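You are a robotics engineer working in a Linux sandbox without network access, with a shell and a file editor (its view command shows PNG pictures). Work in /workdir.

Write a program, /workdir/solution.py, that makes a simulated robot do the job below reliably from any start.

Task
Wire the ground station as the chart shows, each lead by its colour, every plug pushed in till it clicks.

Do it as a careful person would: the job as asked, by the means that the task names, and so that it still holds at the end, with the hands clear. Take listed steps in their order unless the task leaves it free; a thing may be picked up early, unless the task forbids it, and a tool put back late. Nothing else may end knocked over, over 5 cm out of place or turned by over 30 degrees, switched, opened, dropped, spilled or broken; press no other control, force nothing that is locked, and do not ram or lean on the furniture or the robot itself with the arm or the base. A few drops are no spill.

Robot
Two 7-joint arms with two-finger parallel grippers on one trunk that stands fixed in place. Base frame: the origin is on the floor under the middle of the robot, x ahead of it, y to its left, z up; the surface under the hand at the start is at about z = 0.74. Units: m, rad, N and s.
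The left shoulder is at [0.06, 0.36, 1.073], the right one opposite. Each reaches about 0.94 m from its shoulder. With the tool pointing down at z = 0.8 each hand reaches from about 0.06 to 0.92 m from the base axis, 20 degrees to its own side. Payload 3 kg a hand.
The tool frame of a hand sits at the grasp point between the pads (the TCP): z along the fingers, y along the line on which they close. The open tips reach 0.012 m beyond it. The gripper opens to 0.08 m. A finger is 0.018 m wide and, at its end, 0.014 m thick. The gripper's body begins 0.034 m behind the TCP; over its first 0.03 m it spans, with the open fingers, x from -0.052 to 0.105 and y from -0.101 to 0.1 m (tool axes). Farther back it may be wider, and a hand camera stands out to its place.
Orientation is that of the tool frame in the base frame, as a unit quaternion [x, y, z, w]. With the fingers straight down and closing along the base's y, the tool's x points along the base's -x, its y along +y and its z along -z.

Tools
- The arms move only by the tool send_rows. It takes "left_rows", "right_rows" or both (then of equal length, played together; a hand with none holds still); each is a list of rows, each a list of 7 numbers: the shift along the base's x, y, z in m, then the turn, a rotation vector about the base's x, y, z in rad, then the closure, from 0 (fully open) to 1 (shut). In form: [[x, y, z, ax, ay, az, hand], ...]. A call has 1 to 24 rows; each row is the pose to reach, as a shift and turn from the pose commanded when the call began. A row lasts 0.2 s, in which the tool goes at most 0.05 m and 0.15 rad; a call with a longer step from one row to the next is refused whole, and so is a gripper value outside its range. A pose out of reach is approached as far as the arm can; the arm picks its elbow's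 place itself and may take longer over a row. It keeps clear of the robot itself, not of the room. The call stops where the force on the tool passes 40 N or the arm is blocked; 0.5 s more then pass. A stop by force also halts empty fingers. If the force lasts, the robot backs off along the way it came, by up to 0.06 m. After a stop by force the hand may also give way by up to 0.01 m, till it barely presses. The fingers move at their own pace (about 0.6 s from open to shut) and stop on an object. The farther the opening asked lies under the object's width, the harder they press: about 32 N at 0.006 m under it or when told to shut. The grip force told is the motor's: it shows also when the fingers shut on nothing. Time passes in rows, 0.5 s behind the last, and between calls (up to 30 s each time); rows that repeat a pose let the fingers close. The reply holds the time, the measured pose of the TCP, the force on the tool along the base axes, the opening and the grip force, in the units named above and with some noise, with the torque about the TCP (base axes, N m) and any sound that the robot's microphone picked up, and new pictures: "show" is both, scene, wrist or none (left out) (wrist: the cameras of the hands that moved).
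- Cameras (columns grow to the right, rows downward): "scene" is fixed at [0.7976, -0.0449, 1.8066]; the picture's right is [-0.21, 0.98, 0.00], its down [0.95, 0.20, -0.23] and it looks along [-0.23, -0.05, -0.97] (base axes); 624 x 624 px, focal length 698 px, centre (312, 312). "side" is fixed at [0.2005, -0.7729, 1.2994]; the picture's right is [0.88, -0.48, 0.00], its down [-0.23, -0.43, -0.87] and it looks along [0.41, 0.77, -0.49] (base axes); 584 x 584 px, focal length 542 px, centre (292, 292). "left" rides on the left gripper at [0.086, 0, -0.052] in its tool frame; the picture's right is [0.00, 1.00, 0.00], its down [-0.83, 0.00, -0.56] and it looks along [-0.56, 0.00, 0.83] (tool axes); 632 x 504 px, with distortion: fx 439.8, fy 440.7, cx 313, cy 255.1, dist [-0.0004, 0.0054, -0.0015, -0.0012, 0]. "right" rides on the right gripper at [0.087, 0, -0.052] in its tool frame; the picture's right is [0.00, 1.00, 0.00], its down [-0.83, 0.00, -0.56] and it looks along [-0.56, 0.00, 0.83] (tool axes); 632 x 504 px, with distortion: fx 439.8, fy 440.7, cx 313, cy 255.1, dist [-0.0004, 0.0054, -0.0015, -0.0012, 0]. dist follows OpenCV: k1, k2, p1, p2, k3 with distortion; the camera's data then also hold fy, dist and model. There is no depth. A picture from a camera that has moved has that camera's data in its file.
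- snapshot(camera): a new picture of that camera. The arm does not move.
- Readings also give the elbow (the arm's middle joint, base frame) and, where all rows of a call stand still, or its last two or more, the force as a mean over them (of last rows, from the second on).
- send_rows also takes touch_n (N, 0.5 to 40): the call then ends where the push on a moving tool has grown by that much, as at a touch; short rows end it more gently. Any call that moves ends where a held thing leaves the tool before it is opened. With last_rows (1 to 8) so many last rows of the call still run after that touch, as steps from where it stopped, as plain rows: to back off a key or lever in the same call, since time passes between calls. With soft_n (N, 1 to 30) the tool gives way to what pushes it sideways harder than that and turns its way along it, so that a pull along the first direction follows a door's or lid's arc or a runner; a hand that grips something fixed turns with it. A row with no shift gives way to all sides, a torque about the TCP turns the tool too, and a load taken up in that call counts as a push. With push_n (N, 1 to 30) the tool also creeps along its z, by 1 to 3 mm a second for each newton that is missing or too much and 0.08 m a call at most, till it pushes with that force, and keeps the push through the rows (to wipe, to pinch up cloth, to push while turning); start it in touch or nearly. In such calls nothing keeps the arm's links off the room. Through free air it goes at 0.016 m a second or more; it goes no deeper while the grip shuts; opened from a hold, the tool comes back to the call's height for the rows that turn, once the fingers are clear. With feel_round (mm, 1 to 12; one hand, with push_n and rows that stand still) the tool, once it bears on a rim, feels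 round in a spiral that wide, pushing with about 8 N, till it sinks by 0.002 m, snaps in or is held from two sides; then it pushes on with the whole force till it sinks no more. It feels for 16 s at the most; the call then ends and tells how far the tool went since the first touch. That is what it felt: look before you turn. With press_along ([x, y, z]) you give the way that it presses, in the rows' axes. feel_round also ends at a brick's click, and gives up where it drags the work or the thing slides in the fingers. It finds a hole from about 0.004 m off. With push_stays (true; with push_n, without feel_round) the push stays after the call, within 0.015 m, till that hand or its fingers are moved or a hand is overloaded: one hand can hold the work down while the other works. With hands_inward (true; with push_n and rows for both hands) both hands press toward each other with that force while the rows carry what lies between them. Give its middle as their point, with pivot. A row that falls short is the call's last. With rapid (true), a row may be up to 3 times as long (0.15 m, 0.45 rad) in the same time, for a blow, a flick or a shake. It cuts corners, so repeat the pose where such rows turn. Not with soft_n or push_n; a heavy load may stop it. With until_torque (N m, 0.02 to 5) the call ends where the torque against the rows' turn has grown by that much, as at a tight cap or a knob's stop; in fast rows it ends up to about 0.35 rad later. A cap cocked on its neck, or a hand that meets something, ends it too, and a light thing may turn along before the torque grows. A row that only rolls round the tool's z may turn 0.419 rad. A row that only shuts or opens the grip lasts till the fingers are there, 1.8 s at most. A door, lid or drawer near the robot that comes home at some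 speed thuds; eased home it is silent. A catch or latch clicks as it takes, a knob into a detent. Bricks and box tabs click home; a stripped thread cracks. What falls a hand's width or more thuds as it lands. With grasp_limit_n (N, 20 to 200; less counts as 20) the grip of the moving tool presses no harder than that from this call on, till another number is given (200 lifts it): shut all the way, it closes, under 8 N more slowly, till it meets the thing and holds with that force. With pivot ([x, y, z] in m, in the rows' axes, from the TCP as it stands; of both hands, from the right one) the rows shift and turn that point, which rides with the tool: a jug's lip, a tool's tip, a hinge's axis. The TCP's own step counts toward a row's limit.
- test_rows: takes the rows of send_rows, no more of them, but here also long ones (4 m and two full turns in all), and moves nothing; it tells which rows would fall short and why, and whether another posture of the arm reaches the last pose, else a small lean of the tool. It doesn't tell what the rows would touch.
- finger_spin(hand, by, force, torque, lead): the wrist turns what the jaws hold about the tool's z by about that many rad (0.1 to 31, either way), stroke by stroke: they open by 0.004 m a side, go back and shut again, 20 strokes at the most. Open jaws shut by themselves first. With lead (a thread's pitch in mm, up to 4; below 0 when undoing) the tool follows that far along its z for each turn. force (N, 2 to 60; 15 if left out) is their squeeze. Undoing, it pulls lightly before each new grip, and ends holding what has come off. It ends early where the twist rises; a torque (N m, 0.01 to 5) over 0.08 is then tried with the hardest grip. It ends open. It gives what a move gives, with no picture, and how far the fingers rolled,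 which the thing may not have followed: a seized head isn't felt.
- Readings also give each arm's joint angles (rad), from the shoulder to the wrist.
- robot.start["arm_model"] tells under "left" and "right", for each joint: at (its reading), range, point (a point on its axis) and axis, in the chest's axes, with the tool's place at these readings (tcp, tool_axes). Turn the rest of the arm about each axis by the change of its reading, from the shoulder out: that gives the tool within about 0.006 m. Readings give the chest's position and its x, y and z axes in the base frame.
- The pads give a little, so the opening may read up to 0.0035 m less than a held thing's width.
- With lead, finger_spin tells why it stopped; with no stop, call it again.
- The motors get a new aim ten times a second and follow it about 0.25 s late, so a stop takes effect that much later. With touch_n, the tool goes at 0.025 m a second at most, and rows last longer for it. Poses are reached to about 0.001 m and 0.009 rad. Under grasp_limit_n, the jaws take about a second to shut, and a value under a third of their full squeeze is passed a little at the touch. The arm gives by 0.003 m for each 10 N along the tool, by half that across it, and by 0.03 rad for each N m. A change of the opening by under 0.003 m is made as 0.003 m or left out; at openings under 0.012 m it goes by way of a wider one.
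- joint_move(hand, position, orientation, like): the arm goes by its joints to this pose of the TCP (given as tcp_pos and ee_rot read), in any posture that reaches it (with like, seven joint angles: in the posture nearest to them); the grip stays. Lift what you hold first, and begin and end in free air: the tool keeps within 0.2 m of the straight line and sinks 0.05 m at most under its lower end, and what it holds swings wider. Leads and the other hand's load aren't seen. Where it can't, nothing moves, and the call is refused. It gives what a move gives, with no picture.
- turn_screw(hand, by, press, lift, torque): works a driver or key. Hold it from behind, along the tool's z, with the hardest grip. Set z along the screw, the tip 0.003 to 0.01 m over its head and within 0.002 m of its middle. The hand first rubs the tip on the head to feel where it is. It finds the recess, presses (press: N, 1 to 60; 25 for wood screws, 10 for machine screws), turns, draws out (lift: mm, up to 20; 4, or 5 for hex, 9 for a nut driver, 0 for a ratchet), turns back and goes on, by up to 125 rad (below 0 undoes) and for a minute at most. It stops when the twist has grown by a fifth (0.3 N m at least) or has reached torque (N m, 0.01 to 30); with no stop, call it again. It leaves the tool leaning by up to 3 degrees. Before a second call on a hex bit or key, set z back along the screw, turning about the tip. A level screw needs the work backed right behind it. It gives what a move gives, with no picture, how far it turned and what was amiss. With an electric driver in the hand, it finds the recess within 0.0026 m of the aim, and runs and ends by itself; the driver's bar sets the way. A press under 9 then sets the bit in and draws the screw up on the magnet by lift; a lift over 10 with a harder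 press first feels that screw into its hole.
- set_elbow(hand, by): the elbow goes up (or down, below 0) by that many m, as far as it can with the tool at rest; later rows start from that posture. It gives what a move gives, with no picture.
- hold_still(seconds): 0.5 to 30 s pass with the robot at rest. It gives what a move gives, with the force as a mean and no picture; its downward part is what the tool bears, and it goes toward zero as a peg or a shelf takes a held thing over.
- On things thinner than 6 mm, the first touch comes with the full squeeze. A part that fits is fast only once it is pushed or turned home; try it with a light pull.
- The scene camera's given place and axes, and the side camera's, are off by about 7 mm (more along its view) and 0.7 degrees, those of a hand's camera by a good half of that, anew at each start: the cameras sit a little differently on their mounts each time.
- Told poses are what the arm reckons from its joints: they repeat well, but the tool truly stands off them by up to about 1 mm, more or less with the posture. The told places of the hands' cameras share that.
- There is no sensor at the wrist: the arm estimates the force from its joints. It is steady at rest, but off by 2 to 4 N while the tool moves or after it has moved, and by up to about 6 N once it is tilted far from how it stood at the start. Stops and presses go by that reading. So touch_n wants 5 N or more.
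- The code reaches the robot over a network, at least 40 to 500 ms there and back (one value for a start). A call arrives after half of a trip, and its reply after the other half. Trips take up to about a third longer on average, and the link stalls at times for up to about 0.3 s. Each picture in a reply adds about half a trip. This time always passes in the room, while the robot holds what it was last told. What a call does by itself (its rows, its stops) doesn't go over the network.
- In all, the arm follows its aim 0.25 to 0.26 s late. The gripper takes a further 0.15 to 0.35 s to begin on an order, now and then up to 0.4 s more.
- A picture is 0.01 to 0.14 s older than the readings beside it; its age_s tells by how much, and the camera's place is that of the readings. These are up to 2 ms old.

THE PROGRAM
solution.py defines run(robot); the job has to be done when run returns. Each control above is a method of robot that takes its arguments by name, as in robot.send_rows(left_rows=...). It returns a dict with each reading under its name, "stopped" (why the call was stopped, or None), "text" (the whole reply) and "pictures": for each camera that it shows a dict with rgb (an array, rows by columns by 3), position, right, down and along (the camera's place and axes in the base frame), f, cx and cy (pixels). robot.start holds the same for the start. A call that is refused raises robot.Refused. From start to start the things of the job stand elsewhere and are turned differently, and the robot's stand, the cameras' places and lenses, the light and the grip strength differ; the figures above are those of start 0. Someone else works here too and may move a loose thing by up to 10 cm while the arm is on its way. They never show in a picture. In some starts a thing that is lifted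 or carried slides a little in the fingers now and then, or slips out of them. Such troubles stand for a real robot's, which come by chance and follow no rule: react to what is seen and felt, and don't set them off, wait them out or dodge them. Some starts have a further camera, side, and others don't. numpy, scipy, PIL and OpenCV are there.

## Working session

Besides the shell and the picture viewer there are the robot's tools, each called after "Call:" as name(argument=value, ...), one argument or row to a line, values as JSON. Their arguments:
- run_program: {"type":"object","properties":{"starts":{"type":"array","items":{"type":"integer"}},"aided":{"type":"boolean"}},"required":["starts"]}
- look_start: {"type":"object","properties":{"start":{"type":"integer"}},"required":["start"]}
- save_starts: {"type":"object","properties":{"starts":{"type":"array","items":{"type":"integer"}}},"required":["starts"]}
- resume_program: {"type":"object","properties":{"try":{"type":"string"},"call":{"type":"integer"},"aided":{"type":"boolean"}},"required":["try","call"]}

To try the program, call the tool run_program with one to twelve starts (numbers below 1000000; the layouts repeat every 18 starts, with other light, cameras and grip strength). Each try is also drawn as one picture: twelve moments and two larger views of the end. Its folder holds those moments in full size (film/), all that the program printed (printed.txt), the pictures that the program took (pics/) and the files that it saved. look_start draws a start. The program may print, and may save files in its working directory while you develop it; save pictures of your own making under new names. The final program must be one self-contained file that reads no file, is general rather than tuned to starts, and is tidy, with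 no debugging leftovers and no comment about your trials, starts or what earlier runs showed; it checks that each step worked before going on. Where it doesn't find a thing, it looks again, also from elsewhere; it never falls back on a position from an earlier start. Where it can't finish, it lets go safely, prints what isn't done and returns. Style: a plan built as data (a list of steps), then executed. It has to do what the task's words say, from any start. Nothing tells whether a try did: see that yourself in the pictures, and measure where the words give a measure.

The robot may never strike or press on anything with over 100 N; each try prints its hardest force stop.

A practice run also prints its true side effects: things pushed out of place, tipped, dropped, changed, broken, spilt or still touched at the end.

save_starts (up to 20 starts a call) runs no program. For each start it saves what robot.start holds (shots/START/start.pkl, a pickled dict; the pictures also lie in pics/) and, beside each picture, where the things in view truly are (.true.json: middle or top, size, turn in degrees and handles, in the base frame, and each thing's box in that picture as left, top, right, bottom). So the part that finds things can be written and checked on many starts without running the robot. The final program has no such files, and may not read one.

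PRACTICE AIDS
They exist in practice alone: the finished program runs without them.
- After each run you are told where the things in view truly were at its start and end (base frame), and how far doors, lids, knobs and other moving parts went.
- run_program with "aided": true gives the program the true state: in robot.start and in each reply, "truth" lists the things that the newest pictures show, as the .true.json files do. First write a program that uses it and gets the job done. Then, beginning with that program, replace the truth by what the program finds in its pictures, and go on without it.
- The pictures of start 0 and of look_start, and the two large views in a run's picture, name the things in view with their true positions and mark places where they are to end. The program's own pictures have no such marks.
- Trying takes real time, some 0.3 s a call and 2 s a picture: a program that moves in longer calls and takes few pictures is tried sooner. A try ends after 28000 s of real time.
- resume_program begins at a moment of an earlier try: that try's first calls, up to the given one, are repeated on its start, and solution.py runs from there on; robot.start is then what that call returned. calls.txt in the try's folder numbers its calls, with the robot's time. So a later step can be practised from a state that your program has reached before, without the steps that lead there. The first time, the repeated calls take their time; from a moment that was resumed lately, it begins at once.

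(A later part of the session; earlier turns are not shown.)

```bash
cd /workdir; cat src/d_chart.py src/e_leads.py
```

```text
# ---------------------------------------------------------------- chart

def chart_blocks(view, station, hsv):
    """The chart's unit blocks that show whole, each as its colour and its corners (lower two first, left first)."""
    paper = cv2.dilate(hsv[..., 2], np.ones((61, 61), np.uint8))
    ink = (hsv[..., 2] < 0.74 * paper) | (hsv[..., 1] > 0.35)
    _, labels, stats, _ = cv2.connectedComponentsWithStats((~ink).astype(np.uint8), connectivity=4)
    ink |= (stats[:, cv2.CC_STAT_AREA] < 350)[labels]
    hidden = view.fingers() | view.station(station)
    hidden[[0, -1]] = hidden[:, [0, -1]] = True
    solid = cv2.morphologyEx((ink & ~hidden).astype(np.uint8), cv2.MORPH_OPEN, np.ones((15, 15), np.uint8))
    near_hidden = cv2.dilate(hidden.astype(np.uint8), np.ones((5, 5), np.uint8))
    for contour in cv2.findContours(solid, cv2.RETR_EXTERNAL, cv2.CHAIN_APPROX_NONE)[0]:
        if not 1500 < cv2.contourArea(contour) < 25000 or read(near_hidden, contour[:, 0]).any():
            continue
        box = cv2.boxPoints(cv2.minAreaRect(contour))
        # The hand cameras' pictures stand on their heads: columns grow to the left, rows upward.
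        corners = box[(box @ np.array([[1, -1], [-1, -1], [1, 1], [-1, 1]]).T).argmax(axis=0)]
        weights = grid(*[np.linspace(0.05, 0.95, 12)] * 2)
        hue, saturation, _ = np.median(read(hsv, np.round(block_points(corners, weights))), axis=0)
        yield "dark" if saturation < 0.4 else "blue" if 190 < hue < 250 else "orange", corners


def block_points(corners, places):
    """Pixels for places given as shares of a block's width and height, from its lower left corner."""
    x, y = places[..., :1], places[..., 1:]
    return (corners[0] * (1 - x) + corners[1] * x) * (1 - y) + (corners[2] * (1 - x) + corners[3] * x) * y


def wires_below(image, corners, count):
    """The colours of `count` evenly spaced wires that leave a block at its foot, or None."""
    colours = []
    for port in range(count):
        places = grid((port + np.linspace(0.05, 0.95, 46)) / count, np.linspace(-0.24, -0.10, 6)).reshape(46, 6, 2)
        strip = read(image, block_points(corners, places)).mean(axis=1)
        hsv = cv2.cvtColor(strip[None], cv2.COLOR_RGB2HSV)[0]
        shade = strip.mean(axis=1) / np.median(strip.mean(axis=1))
        marked = np.flatnonzero((shade < 0.88) | (hsv[:, 1] > 0.35))
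        if len(marked) < 2 or marked[0] < 8 or marked[-1] > 37 or marked[-1] - marked[0] < 4:
            return None
        counts = {colour: hue_mask(hsv, hue, span + 8, 0.35).sum() for colour, (hue, span) in HUES.items()}
        colour = max(counts, key=counts.get)
        if counts[colour] < 3:
            colour = "white"
            if shade[marked[0]:marked[-1]].max() < 0.9:
                return None
        colours.append(colour)
    return tuple(colours)


def read_chart(views, station):
    """The lead colour that the chart gives each socket, or None if it can't be read in full."""
    readings = {unit: [] for unit in UNITS}
    for view in views:
        image = view.balanced()
        for colour, corners in chart_blocks(view, station, cv2.cvtColor(image, cv2.COLOR_RGB2HSV)):
            for unit in UNITS:
                if unit.colour == colour and (wires := wires_below(image, corners, len(unit.sockets))):
                    readings[unit].append(wires)
    if not all(readings.values()):
        return None
    colours = [colour for found in readings.values() for colour in max(found, key=found.count)]
    wiring = dict(zip(SOCKETS, colours))
    kinds = [[socket.kind for socket in SOCKETS if wiring[socket] == colour] for colour in set(colours)]
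    return wiring if all(len(pair) == 2 and pair[0] == pair[1] for pair in kinds) else None



# ---------------------------------------------------------------- leads

class Sight:
    """A view, with the pixels that each lead takes up and those where no loose lead could be seen."""

    def __init__(self, view, station, filled):
        self.view = view
        image = view.balanced()
        hsv = cv2.cvtColor(image, cv2.COLOR_RGB2HSV)
        pixels = np.stack(np.meshgrid(*map(np.arange, image.shape[1::-1])), -1)
        spots = station.to_local(view.on_level(pixels, station.origin[2]))[..., :2]
        seated = [place(seat(station, socket), 1.25 * part) for socket in filled for part in PLUG_PARTS[:2]]
        self.hidden = (view.fingers(margin=2) | ((spots < TABLE[0]) | (spots > TABLE[1])).any(axis=2)
                       | view.station(station) | view.cover(seated, margin=1))
        self.masks = {colour: half_level(np.ptp(image, axis=2) * hue_mask(hsv, hue, span, 0.3), 0.07, 0.5)
                      for colour, (hue, span) in HUES.items()}
        level, pale = image.min(axis=2), hsv[..., 1] < 0.22
        table = backdrop(level, pale & ~self.hidden & ~view.fingers(margin=10))
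        self.masks["white"] = half_level((level / table - 1) * pale, 0.18, 0.3)
        self.leads = np.any(list(self.masks.values()), axis=0) & ~self.hidden
        self.pieces = {colour: stretches(mask & ~self.hidden) for colour, mask in self.masks.items()}
        self.plugs = functools.cache(lambda colour: find_plugs(self, colour, station))

    def lies_over(self, upper, lower):
        """Whether one lead cuts another in two somewhere."""
        own = self.pieces[lower] > 0
        near = cv2.dilate(own.astype(np.uint8), np.ones((35, 35), np.uint8))
        bridge = cv2.dilate((self.pieces[upper] > 0).astype(np.uint8), np.ones((7, 7), np.uint8)) & near
        _, joined = cv2.connectedComponents(bridge | own)
        return len(np.unique(joined[own])) < len(np.unique(self.pieces[lower][own]))

    def evidence(self, colour):
        """Per pixel: 1 where this lead shows, -1 where the bare table does, else 0."""
        return np.where(self.hidden, 0, np.where(self.masks[colour], 1, self.leads - 1.0)).astype(np.float32)


def stretches(mask):
    """A picture in which each sizeable part of a mask has a number of its own, and the rest is 0."""
    _, labels, stats, _ = cv2.connectedComponentsWithStats(mask.astype(np.uint8))
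    return np.where(stats[labels, cv2.CC_STAT_AREA] > 40, labels, 0)


def backdrop(level, usable):
    """The usual level around each pixel, from the usable pixels alone."""
    small, weight = level[::4, ::4], usable[::4, ::4].astype(np.float32) + 1e-4
    filling = cv2.GaussianBlur(small * weight, (0, 0), 10) / cv2.GaussianBlur(weight, (0, 0), 10)
    median = cv2.medianBlur(np.clip(255 * np.where(weight > 0.5, small, filling), 1, 255).astype(np.uint8), 41)
    return cv2.resize(median.astype(np.float32) / 255, level.shape[::-1])


def half_level(strength, least, share):
    """The pixels of a blurred patch that reach about half of its strength."""
    strength = strength.astype(np.float32)
    return (strength > least) & (strength > share * cv2.dilate(strength, np.ones((7, 7), np.uint8)))


def place(plug, points):
    """Base coordinates of points on a plug, whose pose is (x, y, z, yaw, pitch) with the pin up for pitch > 0."""
    return np.asarray(points) @ Rotation.from_euler("ZY", [plug[3], -plug[4]]).as_matrix().T + plug[:3]


def plug_parts():
    """The body, the boot and the cable's first stretch, each as the points that span it."""
    rounding, turns = 0.0025, np.arange(16) * np.pi / 8
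    a, b = grid(turns[:5], turns[:5]).T
    corner = (np.array([PLUG_HALF_LENGTH, PLUG_HALF_WIDTH, PLUG_HALF_WIDTH])
              + rounding * (np.column_stack([np.sin(a), np.cos(a) * np.cos(b), np.cos(a) * np.sin(b)]) - 1))
    body = (corner * grid(*[[-1, 1]] * 3)[:, None]).reshape(-1, 3)

    def ring(x, radius):
        return np.column_stack([np.full(16, x), radius * np.cos(turns), radius * np.sin(turns)])

    return (body, np.vstack([ring(-PLUG_HALF_LENGTH, 0.0047), ring(BOOT_END, 0.0031)]),
            np.vstack([ring(BOOT_END, CABLE_RADIUS), ring(BOOT_END - 0.012, CABLE_RADIUS)]))


PLUG_PARTS = plug_parts()


def plug_outline(view, plug):
    """The points of body and boot that make the plug's outline in a view."""
    solids = [place(plug, part) for part in PLUG_PARTS]
    outline = []
    for index, count in enumerate((90, 60)):
        pixels = view.project(solids[index]).astype(np.float32)
        loop = cv2.convexHull(pixels, returnPoints=False)[:, 0]
        loop = np.append(loop, loop[0])
        run = np.append(0, np.cumsum(np.linalg.norm(np.diff(pixels[loop], axis=0), axis=1)))
        points = np.column_stack([np.interp(np.linspace(0, run[-1], count), run, coordinate)
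                                  for coordinate in PLUG_PARTS[index][loop].T])
        inner = view.sample(view.cover(solids[:index] + solids[index + 1:]), place(plug, points))
        outline.append(points[inner < 0.5])
    return np.vstack(outline)


def fit_plug(sight, colour, guess, spread):
    """The plug's pose near a guess, and the share of its outline that the picture bears out."""
    view, own = sight.view, sight.masks[colour].astype(np.uint8)
    depth = cv2.distanceTransform(own, cv2.DIST_L2, 5) - cv2.distanceTransform(1 - own, cv2.DIST_L2, 5) + 0.5 - own
    depth = cv2.GaussianBlur(depth.astype(np.float32), (0, 0), 0.8)
    doubtful = cv2.dilate((sight.leads & (own == 0)).astype(np.uint8), np.ones((5, 5), np.uint8))
    millimetre = 0.001 * view.focal[0] / np.linalg.norm(guess[:3] - view.position)
    # The sixth unknown is the width that blur adds to the outline.
    steps = np.diag(np.append(np.array([0.0003, 0.0003, 0.0003, 0.02, 0.02]) / spread, 1.0))
    change = np.zeros(6)

    def misses(change):
        return view.sample(depth, place(guess + spread * change[:5], points), outside=-20) - 0.3 * change[5]

    def residuals(change):
        miss = misses(change) / (0.5 + tolerance * millimetre)
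        return np.append(0.8 * np.sign(miss) * np.sqrt(np.log1p(miss ** 2)), change)

    def slopes(change):
        return np.column_stack([(residuals(change + step) - residuals(change - step)) / (2 * step.max())
                                for step in steps])

    for tolerance in (1.5, 0.6, 0.2):
        plug = guess + spread * change[:5]
        outline = plug_outline(view, plug)
        points = outline[view.sample(doubtful, place(plug, outline), outside=1) == 0]
        if len(points) < 20:
            return plug, 0.0
        change = least_squares(residuals, change, slopes, max_nfev=10).x
    close = np.abs(misses(change)) < 0.8 + 0.3 * millimetre
    return guess + spread * change[:5], close.sum() / (0.5 * (len(points) + len(outline)))


LYING = np.array([0.01, 0.01, 0.001, 0.3, 0.04])
# Points on a plug and around it, with what it counts for that they show its colour.
PLUG_PATTERN = ((grid(np.linspace(-0.010, 0.010, 6), [-0.0045, -0.003, 0.003, 0.0045], [0.0]), 1.0),
                (grid(np.linspace(-0.042, -0.016, 10), [0.0], [-0.001]), 0.5),
                (grid(np.linspace(-0.012, 0.012, 6), [-0.0125, 0.0125], [0.0]), -0.4),
                (grid(np.linspace(-0.040, -0.022, 5), [-0.008, 0.008], [0.0]), -0.3),
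                (grid(np.linspace(0.021, 0.033, 4), [-0.005, -0.002, 0.002, 0.005], [0.0]), -0.4))


def find_plugs(sight, colour, station):
    """The loose plugs of a colour in a sight, each with a measure of how sure it is."""
    view, evidence = sight.view, sight.evidence(colour)
    own = np.maximum(evidence, 0)
    spots = grid(*[np.arange(*ends, 0.002) for ends in TABLE.T], [PLUG_HALF_WIDTH])
    spots = station.to_base(spots[(spots[:, 0] < -PLUG_HALF_WIDTH) | (np.abs(spots[:, 1]) > STATION_BOXES[0, 1, 1])])
    spots = spots[view.sample(evidence, spots, outside=-1) > -0.5]
    if len(spots):
        spots = spots[view.sample(own, spots[:, None] + grid(*[[-0.004, 0, 0.004]] * 2, [0])).mean(axis=1) > 0.4]
    if not len(spots):
        return []
    yaws = deg(np.arange(-180, 180, 10))
    scores = np.zeros((len(spots), len(yaws)))
    for points, weight in PLUG_PATTERN:
        turned = np.array([place(np.array([0, 0, 0, yaw, 0]), points) for yaw in yaws])
        scores += weight * view.sample(evidence if weight > 0 else 2 * own, spots[:, None, None] + turned).mean(axis=2)
    found = []
    while scores.max() > 0.6 and len(found) < 5:
        spot, yaw = np.unravel_index(scores.argmax(), scores.shape)
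        plug, seen = fit_plug(sight, colour, np.array([*spots[spot], yaws[yaw], 0.0]), LYING)
        found.append((plug, seen * scores.max() / 1.5))
        for along in (0.004, -0.006, -0.016):
            scores[np.linalg.norm(spots - place(plug, [along, 0, 0]), axis=1) < 0.009] = -1
        scores[np.linalg.norm(spots - spots[spot], axis=1) < 0.006] = -1
    return distinct([(plug, sure) for plug, sure in found if sure > 0.3])


def distinct(found):
    """The surest of each group of findings that lie in one place, the surest first."""
    kept = []
    for plug, sure in sorted(found, key=lambda finding: -finding[1]):
        if all(np.linalg.norm(plug[:2] - other[:2]) > 0.011 for other, _ in kept):
            kept.append((plug, sure))
    return kept


class Scene:
    """What several sights show of the leads. Where they differ, the first is believed."""

    def __init__(self, sights, station):
        self.sights, self.station = sights, station

    def plugs(self, colour):
        return distinct([finding for sight in self.sights for finding in sight.plugs(colour)])

    def course(self, colour):
        """Points along a lead, as (u, v)."""
        points = [sight.view.on_level(np.argwhere(sight.pieces[colour])[:, ::-1], self.station.origin[2] + 0.003)
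                  for sight in self.sights]
        return np.unique(np.round(self.station.to_local(np.vstack(points))[:, :2] / 0.006), axis=0) * 0.006

    def lies_over(self, upper, lower):
        return any(sight.lies_over(upper, lower) for sight in self.sights)

    def tail(self, colour, plug):
        """The cable behind a plug, for as far as it can be followed, as poses that face the plug."""
        images = [(sight.view, sight.evidence(colour), sight.hidden) for sight in self.sights[::-1]]
        stride, bends = 0.008, grid(np.linspace(-0.3, 0.3, 9), np.linspace(-0.16, 0.16, 9))
        poses = [np.array([*place(plug, [BOOT_END, 0, 0])[:2], self.station.origin[2] + 0.003, plug[3], 0.0])]
        while len(poses) < 20:
            yaws = poses[-1][3] + bends[:, :1] + bends[:, 1:] * np.arange(8)
            ways = np.stack([np.cos(yaws), np.sin(yaws), 0 * yaws], -1)
            line = poses[-1][:3] - stride / 2 * np.cumsum(ways, axis=1)
            points = line + np.array([-0.0012, 0, 0.0012])[:, None, None, None] * np.cross(UP, ways)
            support = np.zeros(points.shape[:-1])
            for view, evidence, hidden in images:
                support = np.where(view.sample(hidden, points, outside=1) > 0, support, view.sample(evidence, points))
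            score = support.mean(axis=0) @ np.linspace(1.5, 0.5, 8) / 8 - np.abs(bends) @ [0.3, 0.6]
            best = score.argmax()
            if score[best] < -0.15:
                break
            poses.append(np.array([*line[best, 1], yaws[best, 2], 0.0]))
        return poses[1:]

    def clutter(self, colour, plug, tail):
        """A test that tells of points whether every sight has a lead there, other than this plug and its tail."""
        stretch = grid([-0.006, 0.010], [-0.003, 0.003], [-0.002, 0.005])
        own = [place(plug, 1.1 * part) for part in PLUG_PARTS] + [place(pose, stretch) for pose in tail]
        images = []
        for sight in self.sights:
            others = sight.leads & ~(sight.view.cover(own, margin=3) & sight.masks[colour])
            others = cv2.morphologyEx(others.astype(np.uint8), cv2.MORPH_OPEN, np.ones((2, 2), np.uint8))
            images.append((sight.view, np.where(sight.hidden, 0.5, cv2.dilate(others, np.ones((3, 3), np.uint8)))
                           .astype(np.float32)))

        def taken(points):
            seen = np.array([view.sample(image, points, outside=0.5) for view, image in images])
            return (seen.min(axis=0) > 0.45) & (seen.max(axis=0) > 0.55)

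        return taken
```

```bash
cd /workdir; cat src/f_raised.py src/g_grips.py src/h_order.py src/m_arms.py
```

```text
# ---------------------------------------------------------------- plugs off the table

# How far a plug is likely to be from where it is expected, in the fingers and in a socket.
HELD = np.array([0.002, 0.0007, 0.002, 0.04, 0.1])
SEATED = np.array([0.002, 0.0007, 0.0, 0.03, 0.0])
WELL_SEEN = 0.045


def slopes_of(image, blur):
    """An image's rise along its columns and rows."""
    return np.stack(np.gradient(cv2.GaussianBlur(image.astype(np.float32), (0, 0), blur))[::-1], -1)


def plug_edges(view, plug):
    """Points on a plug's edges as seen from behind, each with the way to its brighter side in the picture."""
    points = [plug_outline(view, plug)]
    shape = view.cover([place(plug, part) for part in PLUG_PARTS[:2]])
    ways = [view.sample(slopes_of(shape, 2), place(plug, points[0]))]
    # The boot's side is darker than the faces that look backward at its two ends.
    for ring, outward in ((PLUG_PARTS[1][:9], 1), (PLUG_PARTS[1][16:25], -1)):
        points.append(np.column_stack([np.interp(np.linspace(0.5, 7.5, 22), range(9), axis) for axis in ring.T]))
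        pixels = view.project(place(plug, points[-1]))
        across = np.gradient(pixels, axis=0)[:, ::-1] * [1, -1]
        ways.append(outward * across * np.sign(((pixels - pixels[[0, -1]].mean(axis=0)) * across).sum(axis=1))[:, None])
    ways = np.vstack(ways)
    return np.vstack(points), ways / np.maximum(np.linalg.norm(ways, axis=1), 1e-9)[:, None]


def fit_raised_plug(view, colour, guess, spread):
    """The pose of a plug that is held or stands in a socket, and how well the picture's edges bear it out."""
    image = view.balanced()
    if colour == "white":
        strength = image.min(axis=2)
    else:
        hue, span = HUES[colour]
        strength = np.ptp(image, axis=2) * hue_mask(cv2.cvtColor(image, cv2.COLOR_RGB2HSV), hue, span + 8, 0.15)
    scale = cv2.GaussianBlur(cv2.dilate(strength, np.ones((15, 15), np.uint8)), (0, 0), 4)[..., None] + 0.05
    coarse, fine = (blur * slopes_of(strength, blur) / scale for blur in (2.0, 1.0))

    def pose(change):
        return np.array([*place(guess, spread[:3] * change[:3]), *(guess + spread * change)[3:]])

    def doubt(change):
        return 0.0012 * np.log1p(change ** 2).sum(axis=-1)

    def misfit(change, points, ways):
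        return doubt(change) - (view.sample(fine, place(pose(change), points)) * ways).sum(axis=1).mean()

    starts = []
    for tilt in np.arange(-5, 5.1, 0.5):
        changes = grid(np.arange(-5, 5.1), [-1, 0, 1], np.arange(-5, 5.1, 0.5), [0], [tilt])
        tilted = pose(np.array([0, 0, 0, 0, tilt]))
        points, ways = plug_edges(view, tilted)
        moved = place(tilted, points) + place(guess, spread[:3] * changes[:, None, :3]) - guess[:3]
        scores = (view.sample(coarse, moved) * ways).sum(axis=2).mean(axis=1) - doubt(changes)
        starts.append((scores.max(), changes[scores.argmax()]))
    fits = []
    for _, change in sorted(starts, key=lambda start: -start[0])[:3]:
        for _ in range(2):
            fit = minimize(misfit, change, plug_edges(view, pose(change)), "Nelder-Mead",
                           options={"initial_simplex": change + 0.3 * np.eye(6, 5, -1), "xatol": 0.01})
            change = fit.x
        fits.append(fit)
    best = min(fits, key=lambda fit: fit.fun)
    return pose(best.x), doubt(best.x) - best.fun


# ---------------------------------------------------------------- reach, room and grips

# The hand in its tool frame: the nearly shut fingers and their roots, the body, the flange and the camera.
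HAND_SKIN = np.vstack([box_skin([-0.009, -0.030, -0.008], [0.009, 0.030, 0.012]),
                       box_skin([-0.011, -0.046, -0.036], [0.011, 0.046, -0.016]),
                       box_skin([-0.022, -0.101, -0.050], [0.022, 0.101, -0.035]),
                       box_skin([-0.032, -0.104, -0.100], [0.032, 0.104, -0.050]),
                       box_skin([-0.052, -0.045, -0.130], [0.045, 0.045, -0.043], 0.009),
                       box_skin([0.062, -0.022, -0.085], [0.106, 0.022, -0.034])])
FINGER_TIP = 0.012
GRIP_OPENING = 0.024
SHOULDERS = {hand: np.array([0.06, 0.36 * SIDE[hand], 1.073]) for hand in HANDS}
LONGEST_STRETCH, TIGHTEST_FOLD = 0.70, 0.32
PARKED = {hand: np.array([0.42, 0.50 * SIDE[hand], 1.10, 0.0, deg(-10)]) for hand in HANDS}

# `offset` is how far behind the middle of the plug's body the lead is held. The shut fingers come down at `entry`,
# which lies beside `pose` where a raised cable has to be pushed away first. A direct grip can go on to the socket.
Grip = namedtuple("Grip", "cost hand plug offset pose entry opening direct crowded")


def turn_for(hand, yaw):
    """The same heading, as the yaw that suits a hand's wrist."""
    return wrap(yaw + SIDE[hand] * deg(30)) - SIDE[hand] * deg(30)


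def strain(hand, pose):
    """A cost for how far a pose stretches or folds the arm; infinite if it is out of reach."""
    wrist = pose[:3] - 0.207 * tool_axes(*pose[3:])[:, 2] - SHOULDERS[hand]
    radius, outward = np.hypot(*wrist[:2]), SIDE[hand] * pose[1]
    stretch = np.hypot(radius - 0.088, wrist[2])
    twist = SIDE[hand] * (pose[3] - np.arctan2(wrist[1], wrist[0]))
    if stretch > LONGEST_STRETCH or not deg(-195) < twist < deg(97) or outward < -0.22:
        return np.inf
    return 3 * max(stretch - 0.6, 0) + 40 * max(TIGHTEST_FOLD - radius, 0) + max(0.1 - outward, 0)


def clearance(station, boxes, pose):
    """The gap between the hand and the nearest of these boxes."""
    points = station.to_local(HAND_SKIN @ tool_axes(*pose[3:]).T + pose[:3])
    points = points[points[:, 0] > boxes[:, 0, 0].min() - 0.01, None]
    return np.maximum(boxes[:, 0] - points, points - boxes[:, 1]).max(axis=2).min(initial=0.01)


def obstacles(filled):
    """The station's boxes, with those of the plugs in these sockets and of their cables' stiff beginnings."""
    return np.array([*STATION_BOXES, *[[[-length, socket.v - half, 0.0], [0.0, socket.v + half, SOCKET_HEIGHT + half]]
                                       for socket in filled for length, half in ((0.040, 0.006), (0.056, 0.002))]])


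def seat(station, socket, depth=0.0):
    """A plug's pose on a socket's axis: home, or this far short of that."""
    return station.pose(-PLUG_HALF_LENGTH - depth, socket.v, SOCKET_HEIGHT)


def raised(pose, height):
    return pose + [0, 0, height, 0, 0]


def moved(pose, forward, left=0.0):
    """A pose shifted along and across its own heading."""
    return pose + [*(forward * heading(pose[3]) + left * heading(pose[3] + np.pi / 2)), 0, 0]


def grip_poses(station, plug, tail):
    """Ways to take a lead by a plug or its tail, as (cost, offset, hand pose, opening, whether it faces the pin)."""
    on_body = ((0.0025, 0.0), (0.0055, 0.3)), (0, 18, -18), GRIP_OPENING
    on_tail = ((0.0008, 0.0),), (0, 18, -18, 36, -36), 0.016
    places = [(cost, offset, moved(plug, -offset), *on_body) for offset, cost in ((0.002, 0), (0.007, 0.2), (0.012, 0.6))]
    places += [(2.6 + 0.08 * index, 0.032 + 0.008 * index, tail[index], *on_tail) for index in range(1, len(tail) - 1)]
    for cost, offset, spot, heights, skews, opening in places:
        for (tip, tip_cost), skew, pitch, flip in itertools.product(heights, deg(skews), deg([3, 11]), (0, np.pi)):
            z = station.origin[2] + tip + FINGER_TIP * np.cos(pitch) + 0.009 * np.sin(pitch)
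            pose = np.array([*spot[:2], z, wrap(spot[3] + skew + flip), pitch])
            yield (cost + tip_cost + 2.3 * (abs(skew) + pitch), offset, pose, opening + 0.016 * abs(np.tan(skew)),
                   offset < PLUG_HALF_LENGTH and not flip)


def straddles(grip, plugs):
    """Whether one of these plugs would be under or between the open fingers."""
    body = grid(np.linspace(-0.020, PLUG_HALF_LENGTH, 8), [-0.005, 0.005], [0.0])
    room = [0.010, grip.opening / 2 + 0.015, np.inf]
    return any((np.abs(Frame(grip.pose[:3], grip.pose[3]).to_local(place(plug, body))) < room).all(axis=1).any()
               for plug in plugs)


def crowding(taken, station, grip):
    """Poses to come down at, each with a cost for other cables that would get between the fingers or under them."""
    floor, half = station.origin[2], grip.opening / 2
    tip = grip.pose[2] - FINGER_TIP - floor
    hover = 0.0155 if grip.offset < 0.045 else 0.009
    along = np.linspace(-0.011, 0.011, 8)

    def share(at, across, heights):
        points = Frame(np.array([*at[:2], floor]), at[3]).to_base(grid(along, across, heights))
        return taken(points.reshape(-1, len(heights), 3)).any(axis=1).mean()

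    between = np.linspace(-half - 0.001, half + 0.001, 10)
    under = np.outer([-1, 1], half + np.linspace(0.002, 0.015, 5)).ravel()
    low = (30 * share(grip.pose, between, [tip + 0.003, hover - 0.002])
           + (40 if tip < 0.004 else 6) * share(grip.pose, under, [max(tip + 0.002, 0.0028)]))
    for aside in (0.0, 0.010, -0.010, 0.020, -0.020, 0.028, -0.028):
        entry = raised(moved(grip.pose, 0, aside), hover - tip)
        high = 20 * share(entry, np.linspace(-0.016, 0.016, 12), np.arange(hover + 0.002, 0.046, 0.004))
        yield low + high + 25 * abs(aside), entry


def held_plug(grip, pose):
    """Where a plug that was taken by its body is, with the hand at this pose, if it hasn't slipped."""
    hand = np.array([*pose[:4], pose[4] - grip.pose[4] + grip.plug[4]])
    return np.array([*place(hand, [grip.offset, 0, grip.plug[2] - grip.pose[2]]), *hand[3:]])


def hand_pose_for(pose, plug, goal):
    """The hand pose that brings a held plug to a level goal. A slight tilt stays, with the pin's tip on line."""
    turned = pose + [0, 0, 0, wrap(goal[3] - pose[3]), -np.sign(plug[4]) * max(abs(plug[4]) - deg(1), 0)]
    tip = [PLUG_HALF_LENGTH + 0.012, 0, 0]
    held = (place(plug, tip) - pose[:3]) @ tool_axes(*pose[3:])
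    turned[:3] = place(goal, tip) - tool_axes(*turned[3:]) @ held
    return turned


# ---------------------------------------------------------------- the order of the work

# Where a plug may be laid down, as (u, v, yaw).
PARKING = grid(np.arange(-0.22, -0.09, 0.02), np.arange(-0.47, 0.48, 0.013), [0.0])


def mates(wiring):
    """For each socket, the one that takes the other end of the same lead."""
    return {socket: other for socket, other in itertools.permutations(wiring, 2) if wiring[socket] == wiring[other]}


def loop(socket, other):
    """Where the cable from one socket to another comes to lie, as (u, v)."""
    span, t = other.v - socket.v, np.linspace(0, 1, 80)
    depth = np.sqrt(max(0.58 - 3.2 * span ** 2, 0))
    return np.column_stack([-0.04 - depth * t * (1 - t), socket.v + span * t * t * (3 - 2 * t)])


def enclosed(spots, cable):
    """Whether these spots lie inside a loop."""
    us, vs = cable[np.argsort(cable[:, 1])].T
    return spots[:, 0] > np.interp(spots[:, 1], vs, us, np.inf, np.inf)


def cramping(spots):
    """A cost for plugs at these spots lying too near the station for the hand to be turned to them."""
    u, _, yaw = spots.T
    return np.interp(u + 0.104 * np.sin(np.clip(np.abs(yaw) - deg(12), 0, np.pi / 2)), [-0.048, -0.032], [0, 4])


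def burial(spots, cable):
    """A cost for the plug at the beginning of a loop, and its half of the loop, being in the way at these spots."""
    half = cable[:len(cable) // 2]
    nearness = np.exp(-(np.linalg.norm(spots[:, None, :2] - half, axis=2) / 0.025) ** 2)
    beside = np.interp(np.abs(spots[:, 1] - cable[0, 1]), [0.045, 0.065], [1, 0])
    return ((nearness * np.interp(half[:, 0], [-0.17, -0.07], [1.5, 2.5])).max(axis=1)
            + beside * np.interp(spots[:, 0], [-0.075, -0.05], [0, 4]))


def dragged(spots, socket):
    """Where plugs at these spots are drawn to, and how they turn, when their other end goes into a socket."""
    anchor = np.array([-0.12, socket.v])
    way = spots[:, :2] - anchor
    length = np.linalg.norm(way, axis=1)
    return np.column_stack([anchor + way * (0.38 / np.maximum(length, 0.38))[:, None],
                            np.maximum(np.abs(spots[:, 2]), np.interp(length, [0.28, 0.38], [0, deg(70)]))])


class Layout:
    """How the loose leads lie, and what it would cost to bring each plug to its socket.

    A plug that is carried over a cable which lies on its own lead hooks the two together, and they pull
    at each other the more, the farther apart they belong. So leads go from the top down, and a plug that
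    would be buried or fenced in by an earlier lead is drawn back first.
    """

    def __init__(self, scene, plugs, wiring, drawn_back):
        self.wiring, self.mate, self.drawn_back = wiring, mates(wiring), drawn_back
        self.spots = {socket: np.array([*scene.station.to_local(plug[:3])[:2], wrap(plug[3] - scene.station.yaw)])
                      for socket, plug in plugs.items()}
        self.courses = {colour: cKDTree(scene.course(colour)) for colour in {wiring[socket] for socket in plugs}}
        self.stacked = {pair for pair in itertools.permutations(self.courses, 2) if scene.lies_over(*pair)}

    def in_the_way(self, colour, starts, ends):
        """Whether a lead lies on the straight ways between these points."""
        ways = starts + np.linspace(0.1, 1, 40)[:, None, None] * (ends - starts)
        return self.courses[colour].query(ways)[0].min(axis=0) < 0.007

    def hooking(self, socket, end):
        """A cost for a socket's lead being hooked to the cable that comes out of another socket."""
        low, high = sorted([socket.v, self.mate[socket].v])
        return 0.8 + 25 * max(low - end.v, end.v - high, 0)

    def crossing(self, socket, v):
        """A cost for a socket's plug being brought to v, if that isn't well on its own side of the other plug."""
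        other = self.mate[socket]
        lead = (v - self.spots[other][1]) * np.sign(socket.v - other.v) if other in self.spots else 1.0
        return np.interp(lead, [0.0, 0.05], [3, 0])

    def hardship(self, socket, parked):
        """The cost of wiring a socket as a function of those filled by then: from each parking spot, or as it lies."""
        colour, other = self.wiring[socket], self.mate[socket]
        first = PARKING if parked else self.spots[socket][None]
        untouched = not parked and not self.drawn_back[socket]
        tables = []
        for spots in (first, dragged(first, other)):
            empty, filled = dict.fromkeys(SOCKETS, 0.0), {}
            for end, upper in self.wiring.items():
                cable = loop(end, self.mate[end])
                filled[end] = burial(spots, cable)
                if upper != colour:
                    under = enclosed(spots, cable) | (untouched and self.courses[colour].query(cable)[0].min() < 0.007)
                    filled[end] += self.hooking(socket, end) * under * ((spots[:, 1] - end.v) * (socket.v - end.v) < 0)
                if (upper, colour) in self.stacked:
                    hooked = self.in_the_way(upper, spots[:, :2], np.array([-0.06, socket.v]))
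                    empty[end] = 0.4 + hooked * (1 + min(self.hooking(socket, leg) for leg in (end, self.mate[end])) / 2)
            tables.append((cramping(spots), empty, filled))

        def cost(done):
            cramped, empty, filled = tables[other in done]
            return cramped + sum(filled[end] if end in done else empty[end] for end in SOCKETS)

        return cost

    def parking(self, socket):
        """The cost of bringing a socket's plug to each parking spot."""
        colour, spot = self.wiring[socket], self.spots[socket][:2]
        cost = 5 * np.linalg.norm(PARKING[:, :2] - spot, axis=1) + self.crossing(socket, PARKING[:, 1])
        for other, course in self.courses.items():
            if other != colour:
                cost += 2.5 * np.exp(-(course.query(PARKING[:, :2])[0] / 0.025) ** 2)
                if (colour, other) not in self.stacked:
                    cost += (4 if (other, colour) in self.stacked else 2) * self.in_the_way(other, spot, PARKING[:, :2])
        return cost

    def order(self, filled):
        """The empty sockets in the best order, each with whether to draw its plug back first."""
        staying, parked = ({socket: self.hardship(socket, flag) for socket in self.spots} for flag in (False, True))
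        drawing = {socket: 0.8 + 2 * self.drawn_back[socket] + self.parking(socket) for socket in self.spots}

        def effort(socket, done):
            other = self.mate[socket]
            cost = 0.8 * sum(self.mate[end] not in done for end in done - {other})
            if socket not in self.spots:
                return cost + 0.2 * (len(SOCKETS) - len(done)), False
            stay, draw = staying[socket](done)[0], (drawing[socket] + parked[socket](done)).min()
            return cost + min(stay, draw) + (other not in done) * self.crossing(socket, socket.v), draw < stay

        @functools.cache
        def best(done):
            choices = []
            for socket in SOCKETS:
                if socket not in done:
                    (cost, draw_back), (later, rest) = effort(socket, done), best(done | {socket})
                    choices.append((cost + later, ((socket, draw_back), *rest)))
            return min(choices, key=lambda choice: choice[0], default=(0.0, ()))

        return best(frozenset(filled))[1]


# ---------------------------------------------------------------- arms

class Arms:
    """Moves the two hands along paths of poses and keeps the newest readings."""

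    ROW_TIME, ROW_TURN, CALL_ROWS = 0.2, 0.11, 24

    def __init__(self, robot):
        self.robot = robot
        self.reply = robot.start
        self.mount = {hand: np.zeros(6) for hand in HANDS}
        self.closure = {hand: 1 - min(self.opening(hand), OPEN) / OPEN for hand in HANDS}
        self.pose = {hand: np.zeros(5) for hand in HANDS}
        self.aim = {}
        for hand in HANDS:
            self.adopt_reading(hand, 0.0)

    def tcp(self, hand):
        return np.asarray(self.reply[f"{hand}_tcp_pos"], float)

    def axes(self, hand):
        return Rotation.from_quat(self.reply[f"{hand}_ee_rot"]).as_matrix()

    def force(self, hand):
        return np.asarray(self.reply[f"{hand}_force"], float)

    def opening(self, hand):
        return self.reply[f"{hand}_width"]

    def heard_click(self):
        return any(sound in str(self.reply.get("heard")) for sound in ("snap", "click"))

    def view(self, hand):
        if hand not in self.reply.get("pictures", {}):
            self.reply = {**self.reply, "pictures": self.robot.snapshot(camera=hand)["pictures"]}
        return View(self.reply, hand, self.mount[hand])

    def reading(self, hand, near_yaw):
        """The measured pose, with its yaw in the turn nearest to the one given."""
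        axes = self.axes(hand)
        yaw = near_yaw + wrap(np.arctan2(-axes[0, 1], axes[1, 1]) - near_yaw)
        return np.array([*self.tcp(hand), yaw, np.arctan2(axes[:, 2] @ heading(yaw), -axes[2, 2])])

    def adopt_reading(self, hand, near_yaw):
        self.pose[hand] = self.reading(hand, near_yaw)
        self.aim[hand] = self.axes(hand)

    def send(self, poses, **options):
        """Play one call of poses for each hand named; tell why it was stopped, if it was."""
        for hand, path in poses.items():
            options[f"{hand}_rows"] = [
                [*map(float, pose[:3] - self.pose[hand][:3]),
                 *map(float, Rotation.from_matrix(tool_axes(*pose[3:]) @ self.aim[hand].T).as_rotvec()),
                 float(self.closure[hand])] for pose in path]
        self.reply = self.robot.send_rows(**options)
        # Rows count from the commanded pose. Where the hand isn't there, the reading is the better guess of it.
        for hand, path in poses.items():
            goal, axes = path[-1], tool_axes(*path[-1][3:])
            if (self.reply["stopped"] or np.linalg.norm(self.tcp(hand) - goal[:3]) > 0.0014
                    or Rotation.from_matrix(self.axes(hand) @ axes.T).magnitude() > 0.015):
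                self.adopt_reading(hand, (self.pose[hand][3] + goal[3]) / 2)
            else:
                self.pose[hand], self.aim[hand] = goal.copy(), axes
        return self.reply["stopped"]

    def spread(self, hand, waypoints, speed):
        """The poses, one a row, that lead a hand through the waypoints."""
        poses, last = [], self.pose[hand]
        for goal in waypoints:
            change = goal - last
            count = int(np.ceil(max(np.linalg.norm(change[:3]) / (speed * self.ROW_TIME),
                                    np.linalg.norm(change[3:]) / self.ROW_TURN, 1e-6)))
            poses += [last + change * (i + 1) / count for i in range(count)]
            last = goal
        return poses

    def move(self, paths, speed=0.2, look=False, rest=1, **options):
        """Lead each hand named through its waypoints; tell why that was stopped, if it was."""
        poses = {hand: self.spread(hand, waypoints, speed) for hand, waypoints in paths.items()}
        count = max(map(len, poses.values())) + rest
        poses = {hand: path + [path[-1]] * (count - len(path)) for hand, path in poses.items()}
        for first in range(0, count, self.CALL_ROWS):
            show = {"show": "wrist"} if look and first + self.CALL_ROWS >= count else {}
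            stopped = self.send({hand: path[first:first + self.CALL_ROWS] for hand, path in poses.items()},
                                **show, **options)
            for hand, path in poses.items():
                miss = self.pose[hand] - path[:first + self.CALL_ROWS][-1]
                if np.linalg.norm(miss[:3]) > 0.008 or np.linalg.norm(miss[3:]) > 0.03:
                    stopped = stopped or "the hand fell short"
            if stopped:
                return stopped
        return None

    def feel(self, hand, waypoints, limit=10, look=False):
        """Lead a hand slowly through waypoints, as far as it meets less than that force; tell whether it got through."""
        return not self.move({hand: waypoints}, speed=0.06, look=look, touch_n=limit)

    def unwind(self, hand, pose):
        """Bring an arm that has wound itself up to a pose in free air, in its first posture; tell whether it had."""
        if np.abs(self.reply[f"{hand}_joint angles"])[[2, 4]].max() < 0.9:
            return False
        self.reply = self.robot.joint_move(
            hand=hand, position=pose[:3].tolist(), like=list(self.robot.start[f"{hand}_joint angles"]),
            orientation=Rotation.from_matrix(tool_axes(*pose[3:])).as_quat().tolist())
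        self.adopt_reading(hand, pose[3])
        return True

    def set_opening(self, hand, opening):
        """Set the opening that the fingers go to during the next move."""
        self.closure[hand] = 1 - opening / OPEN

    def grip(self, hand, opening):
        """Bring the fingers to an opening, with the hand at rest."""
        self.set_opening(hand, opening)
        self.move({hand: [self.pose[hand]]}, rest=2)
```

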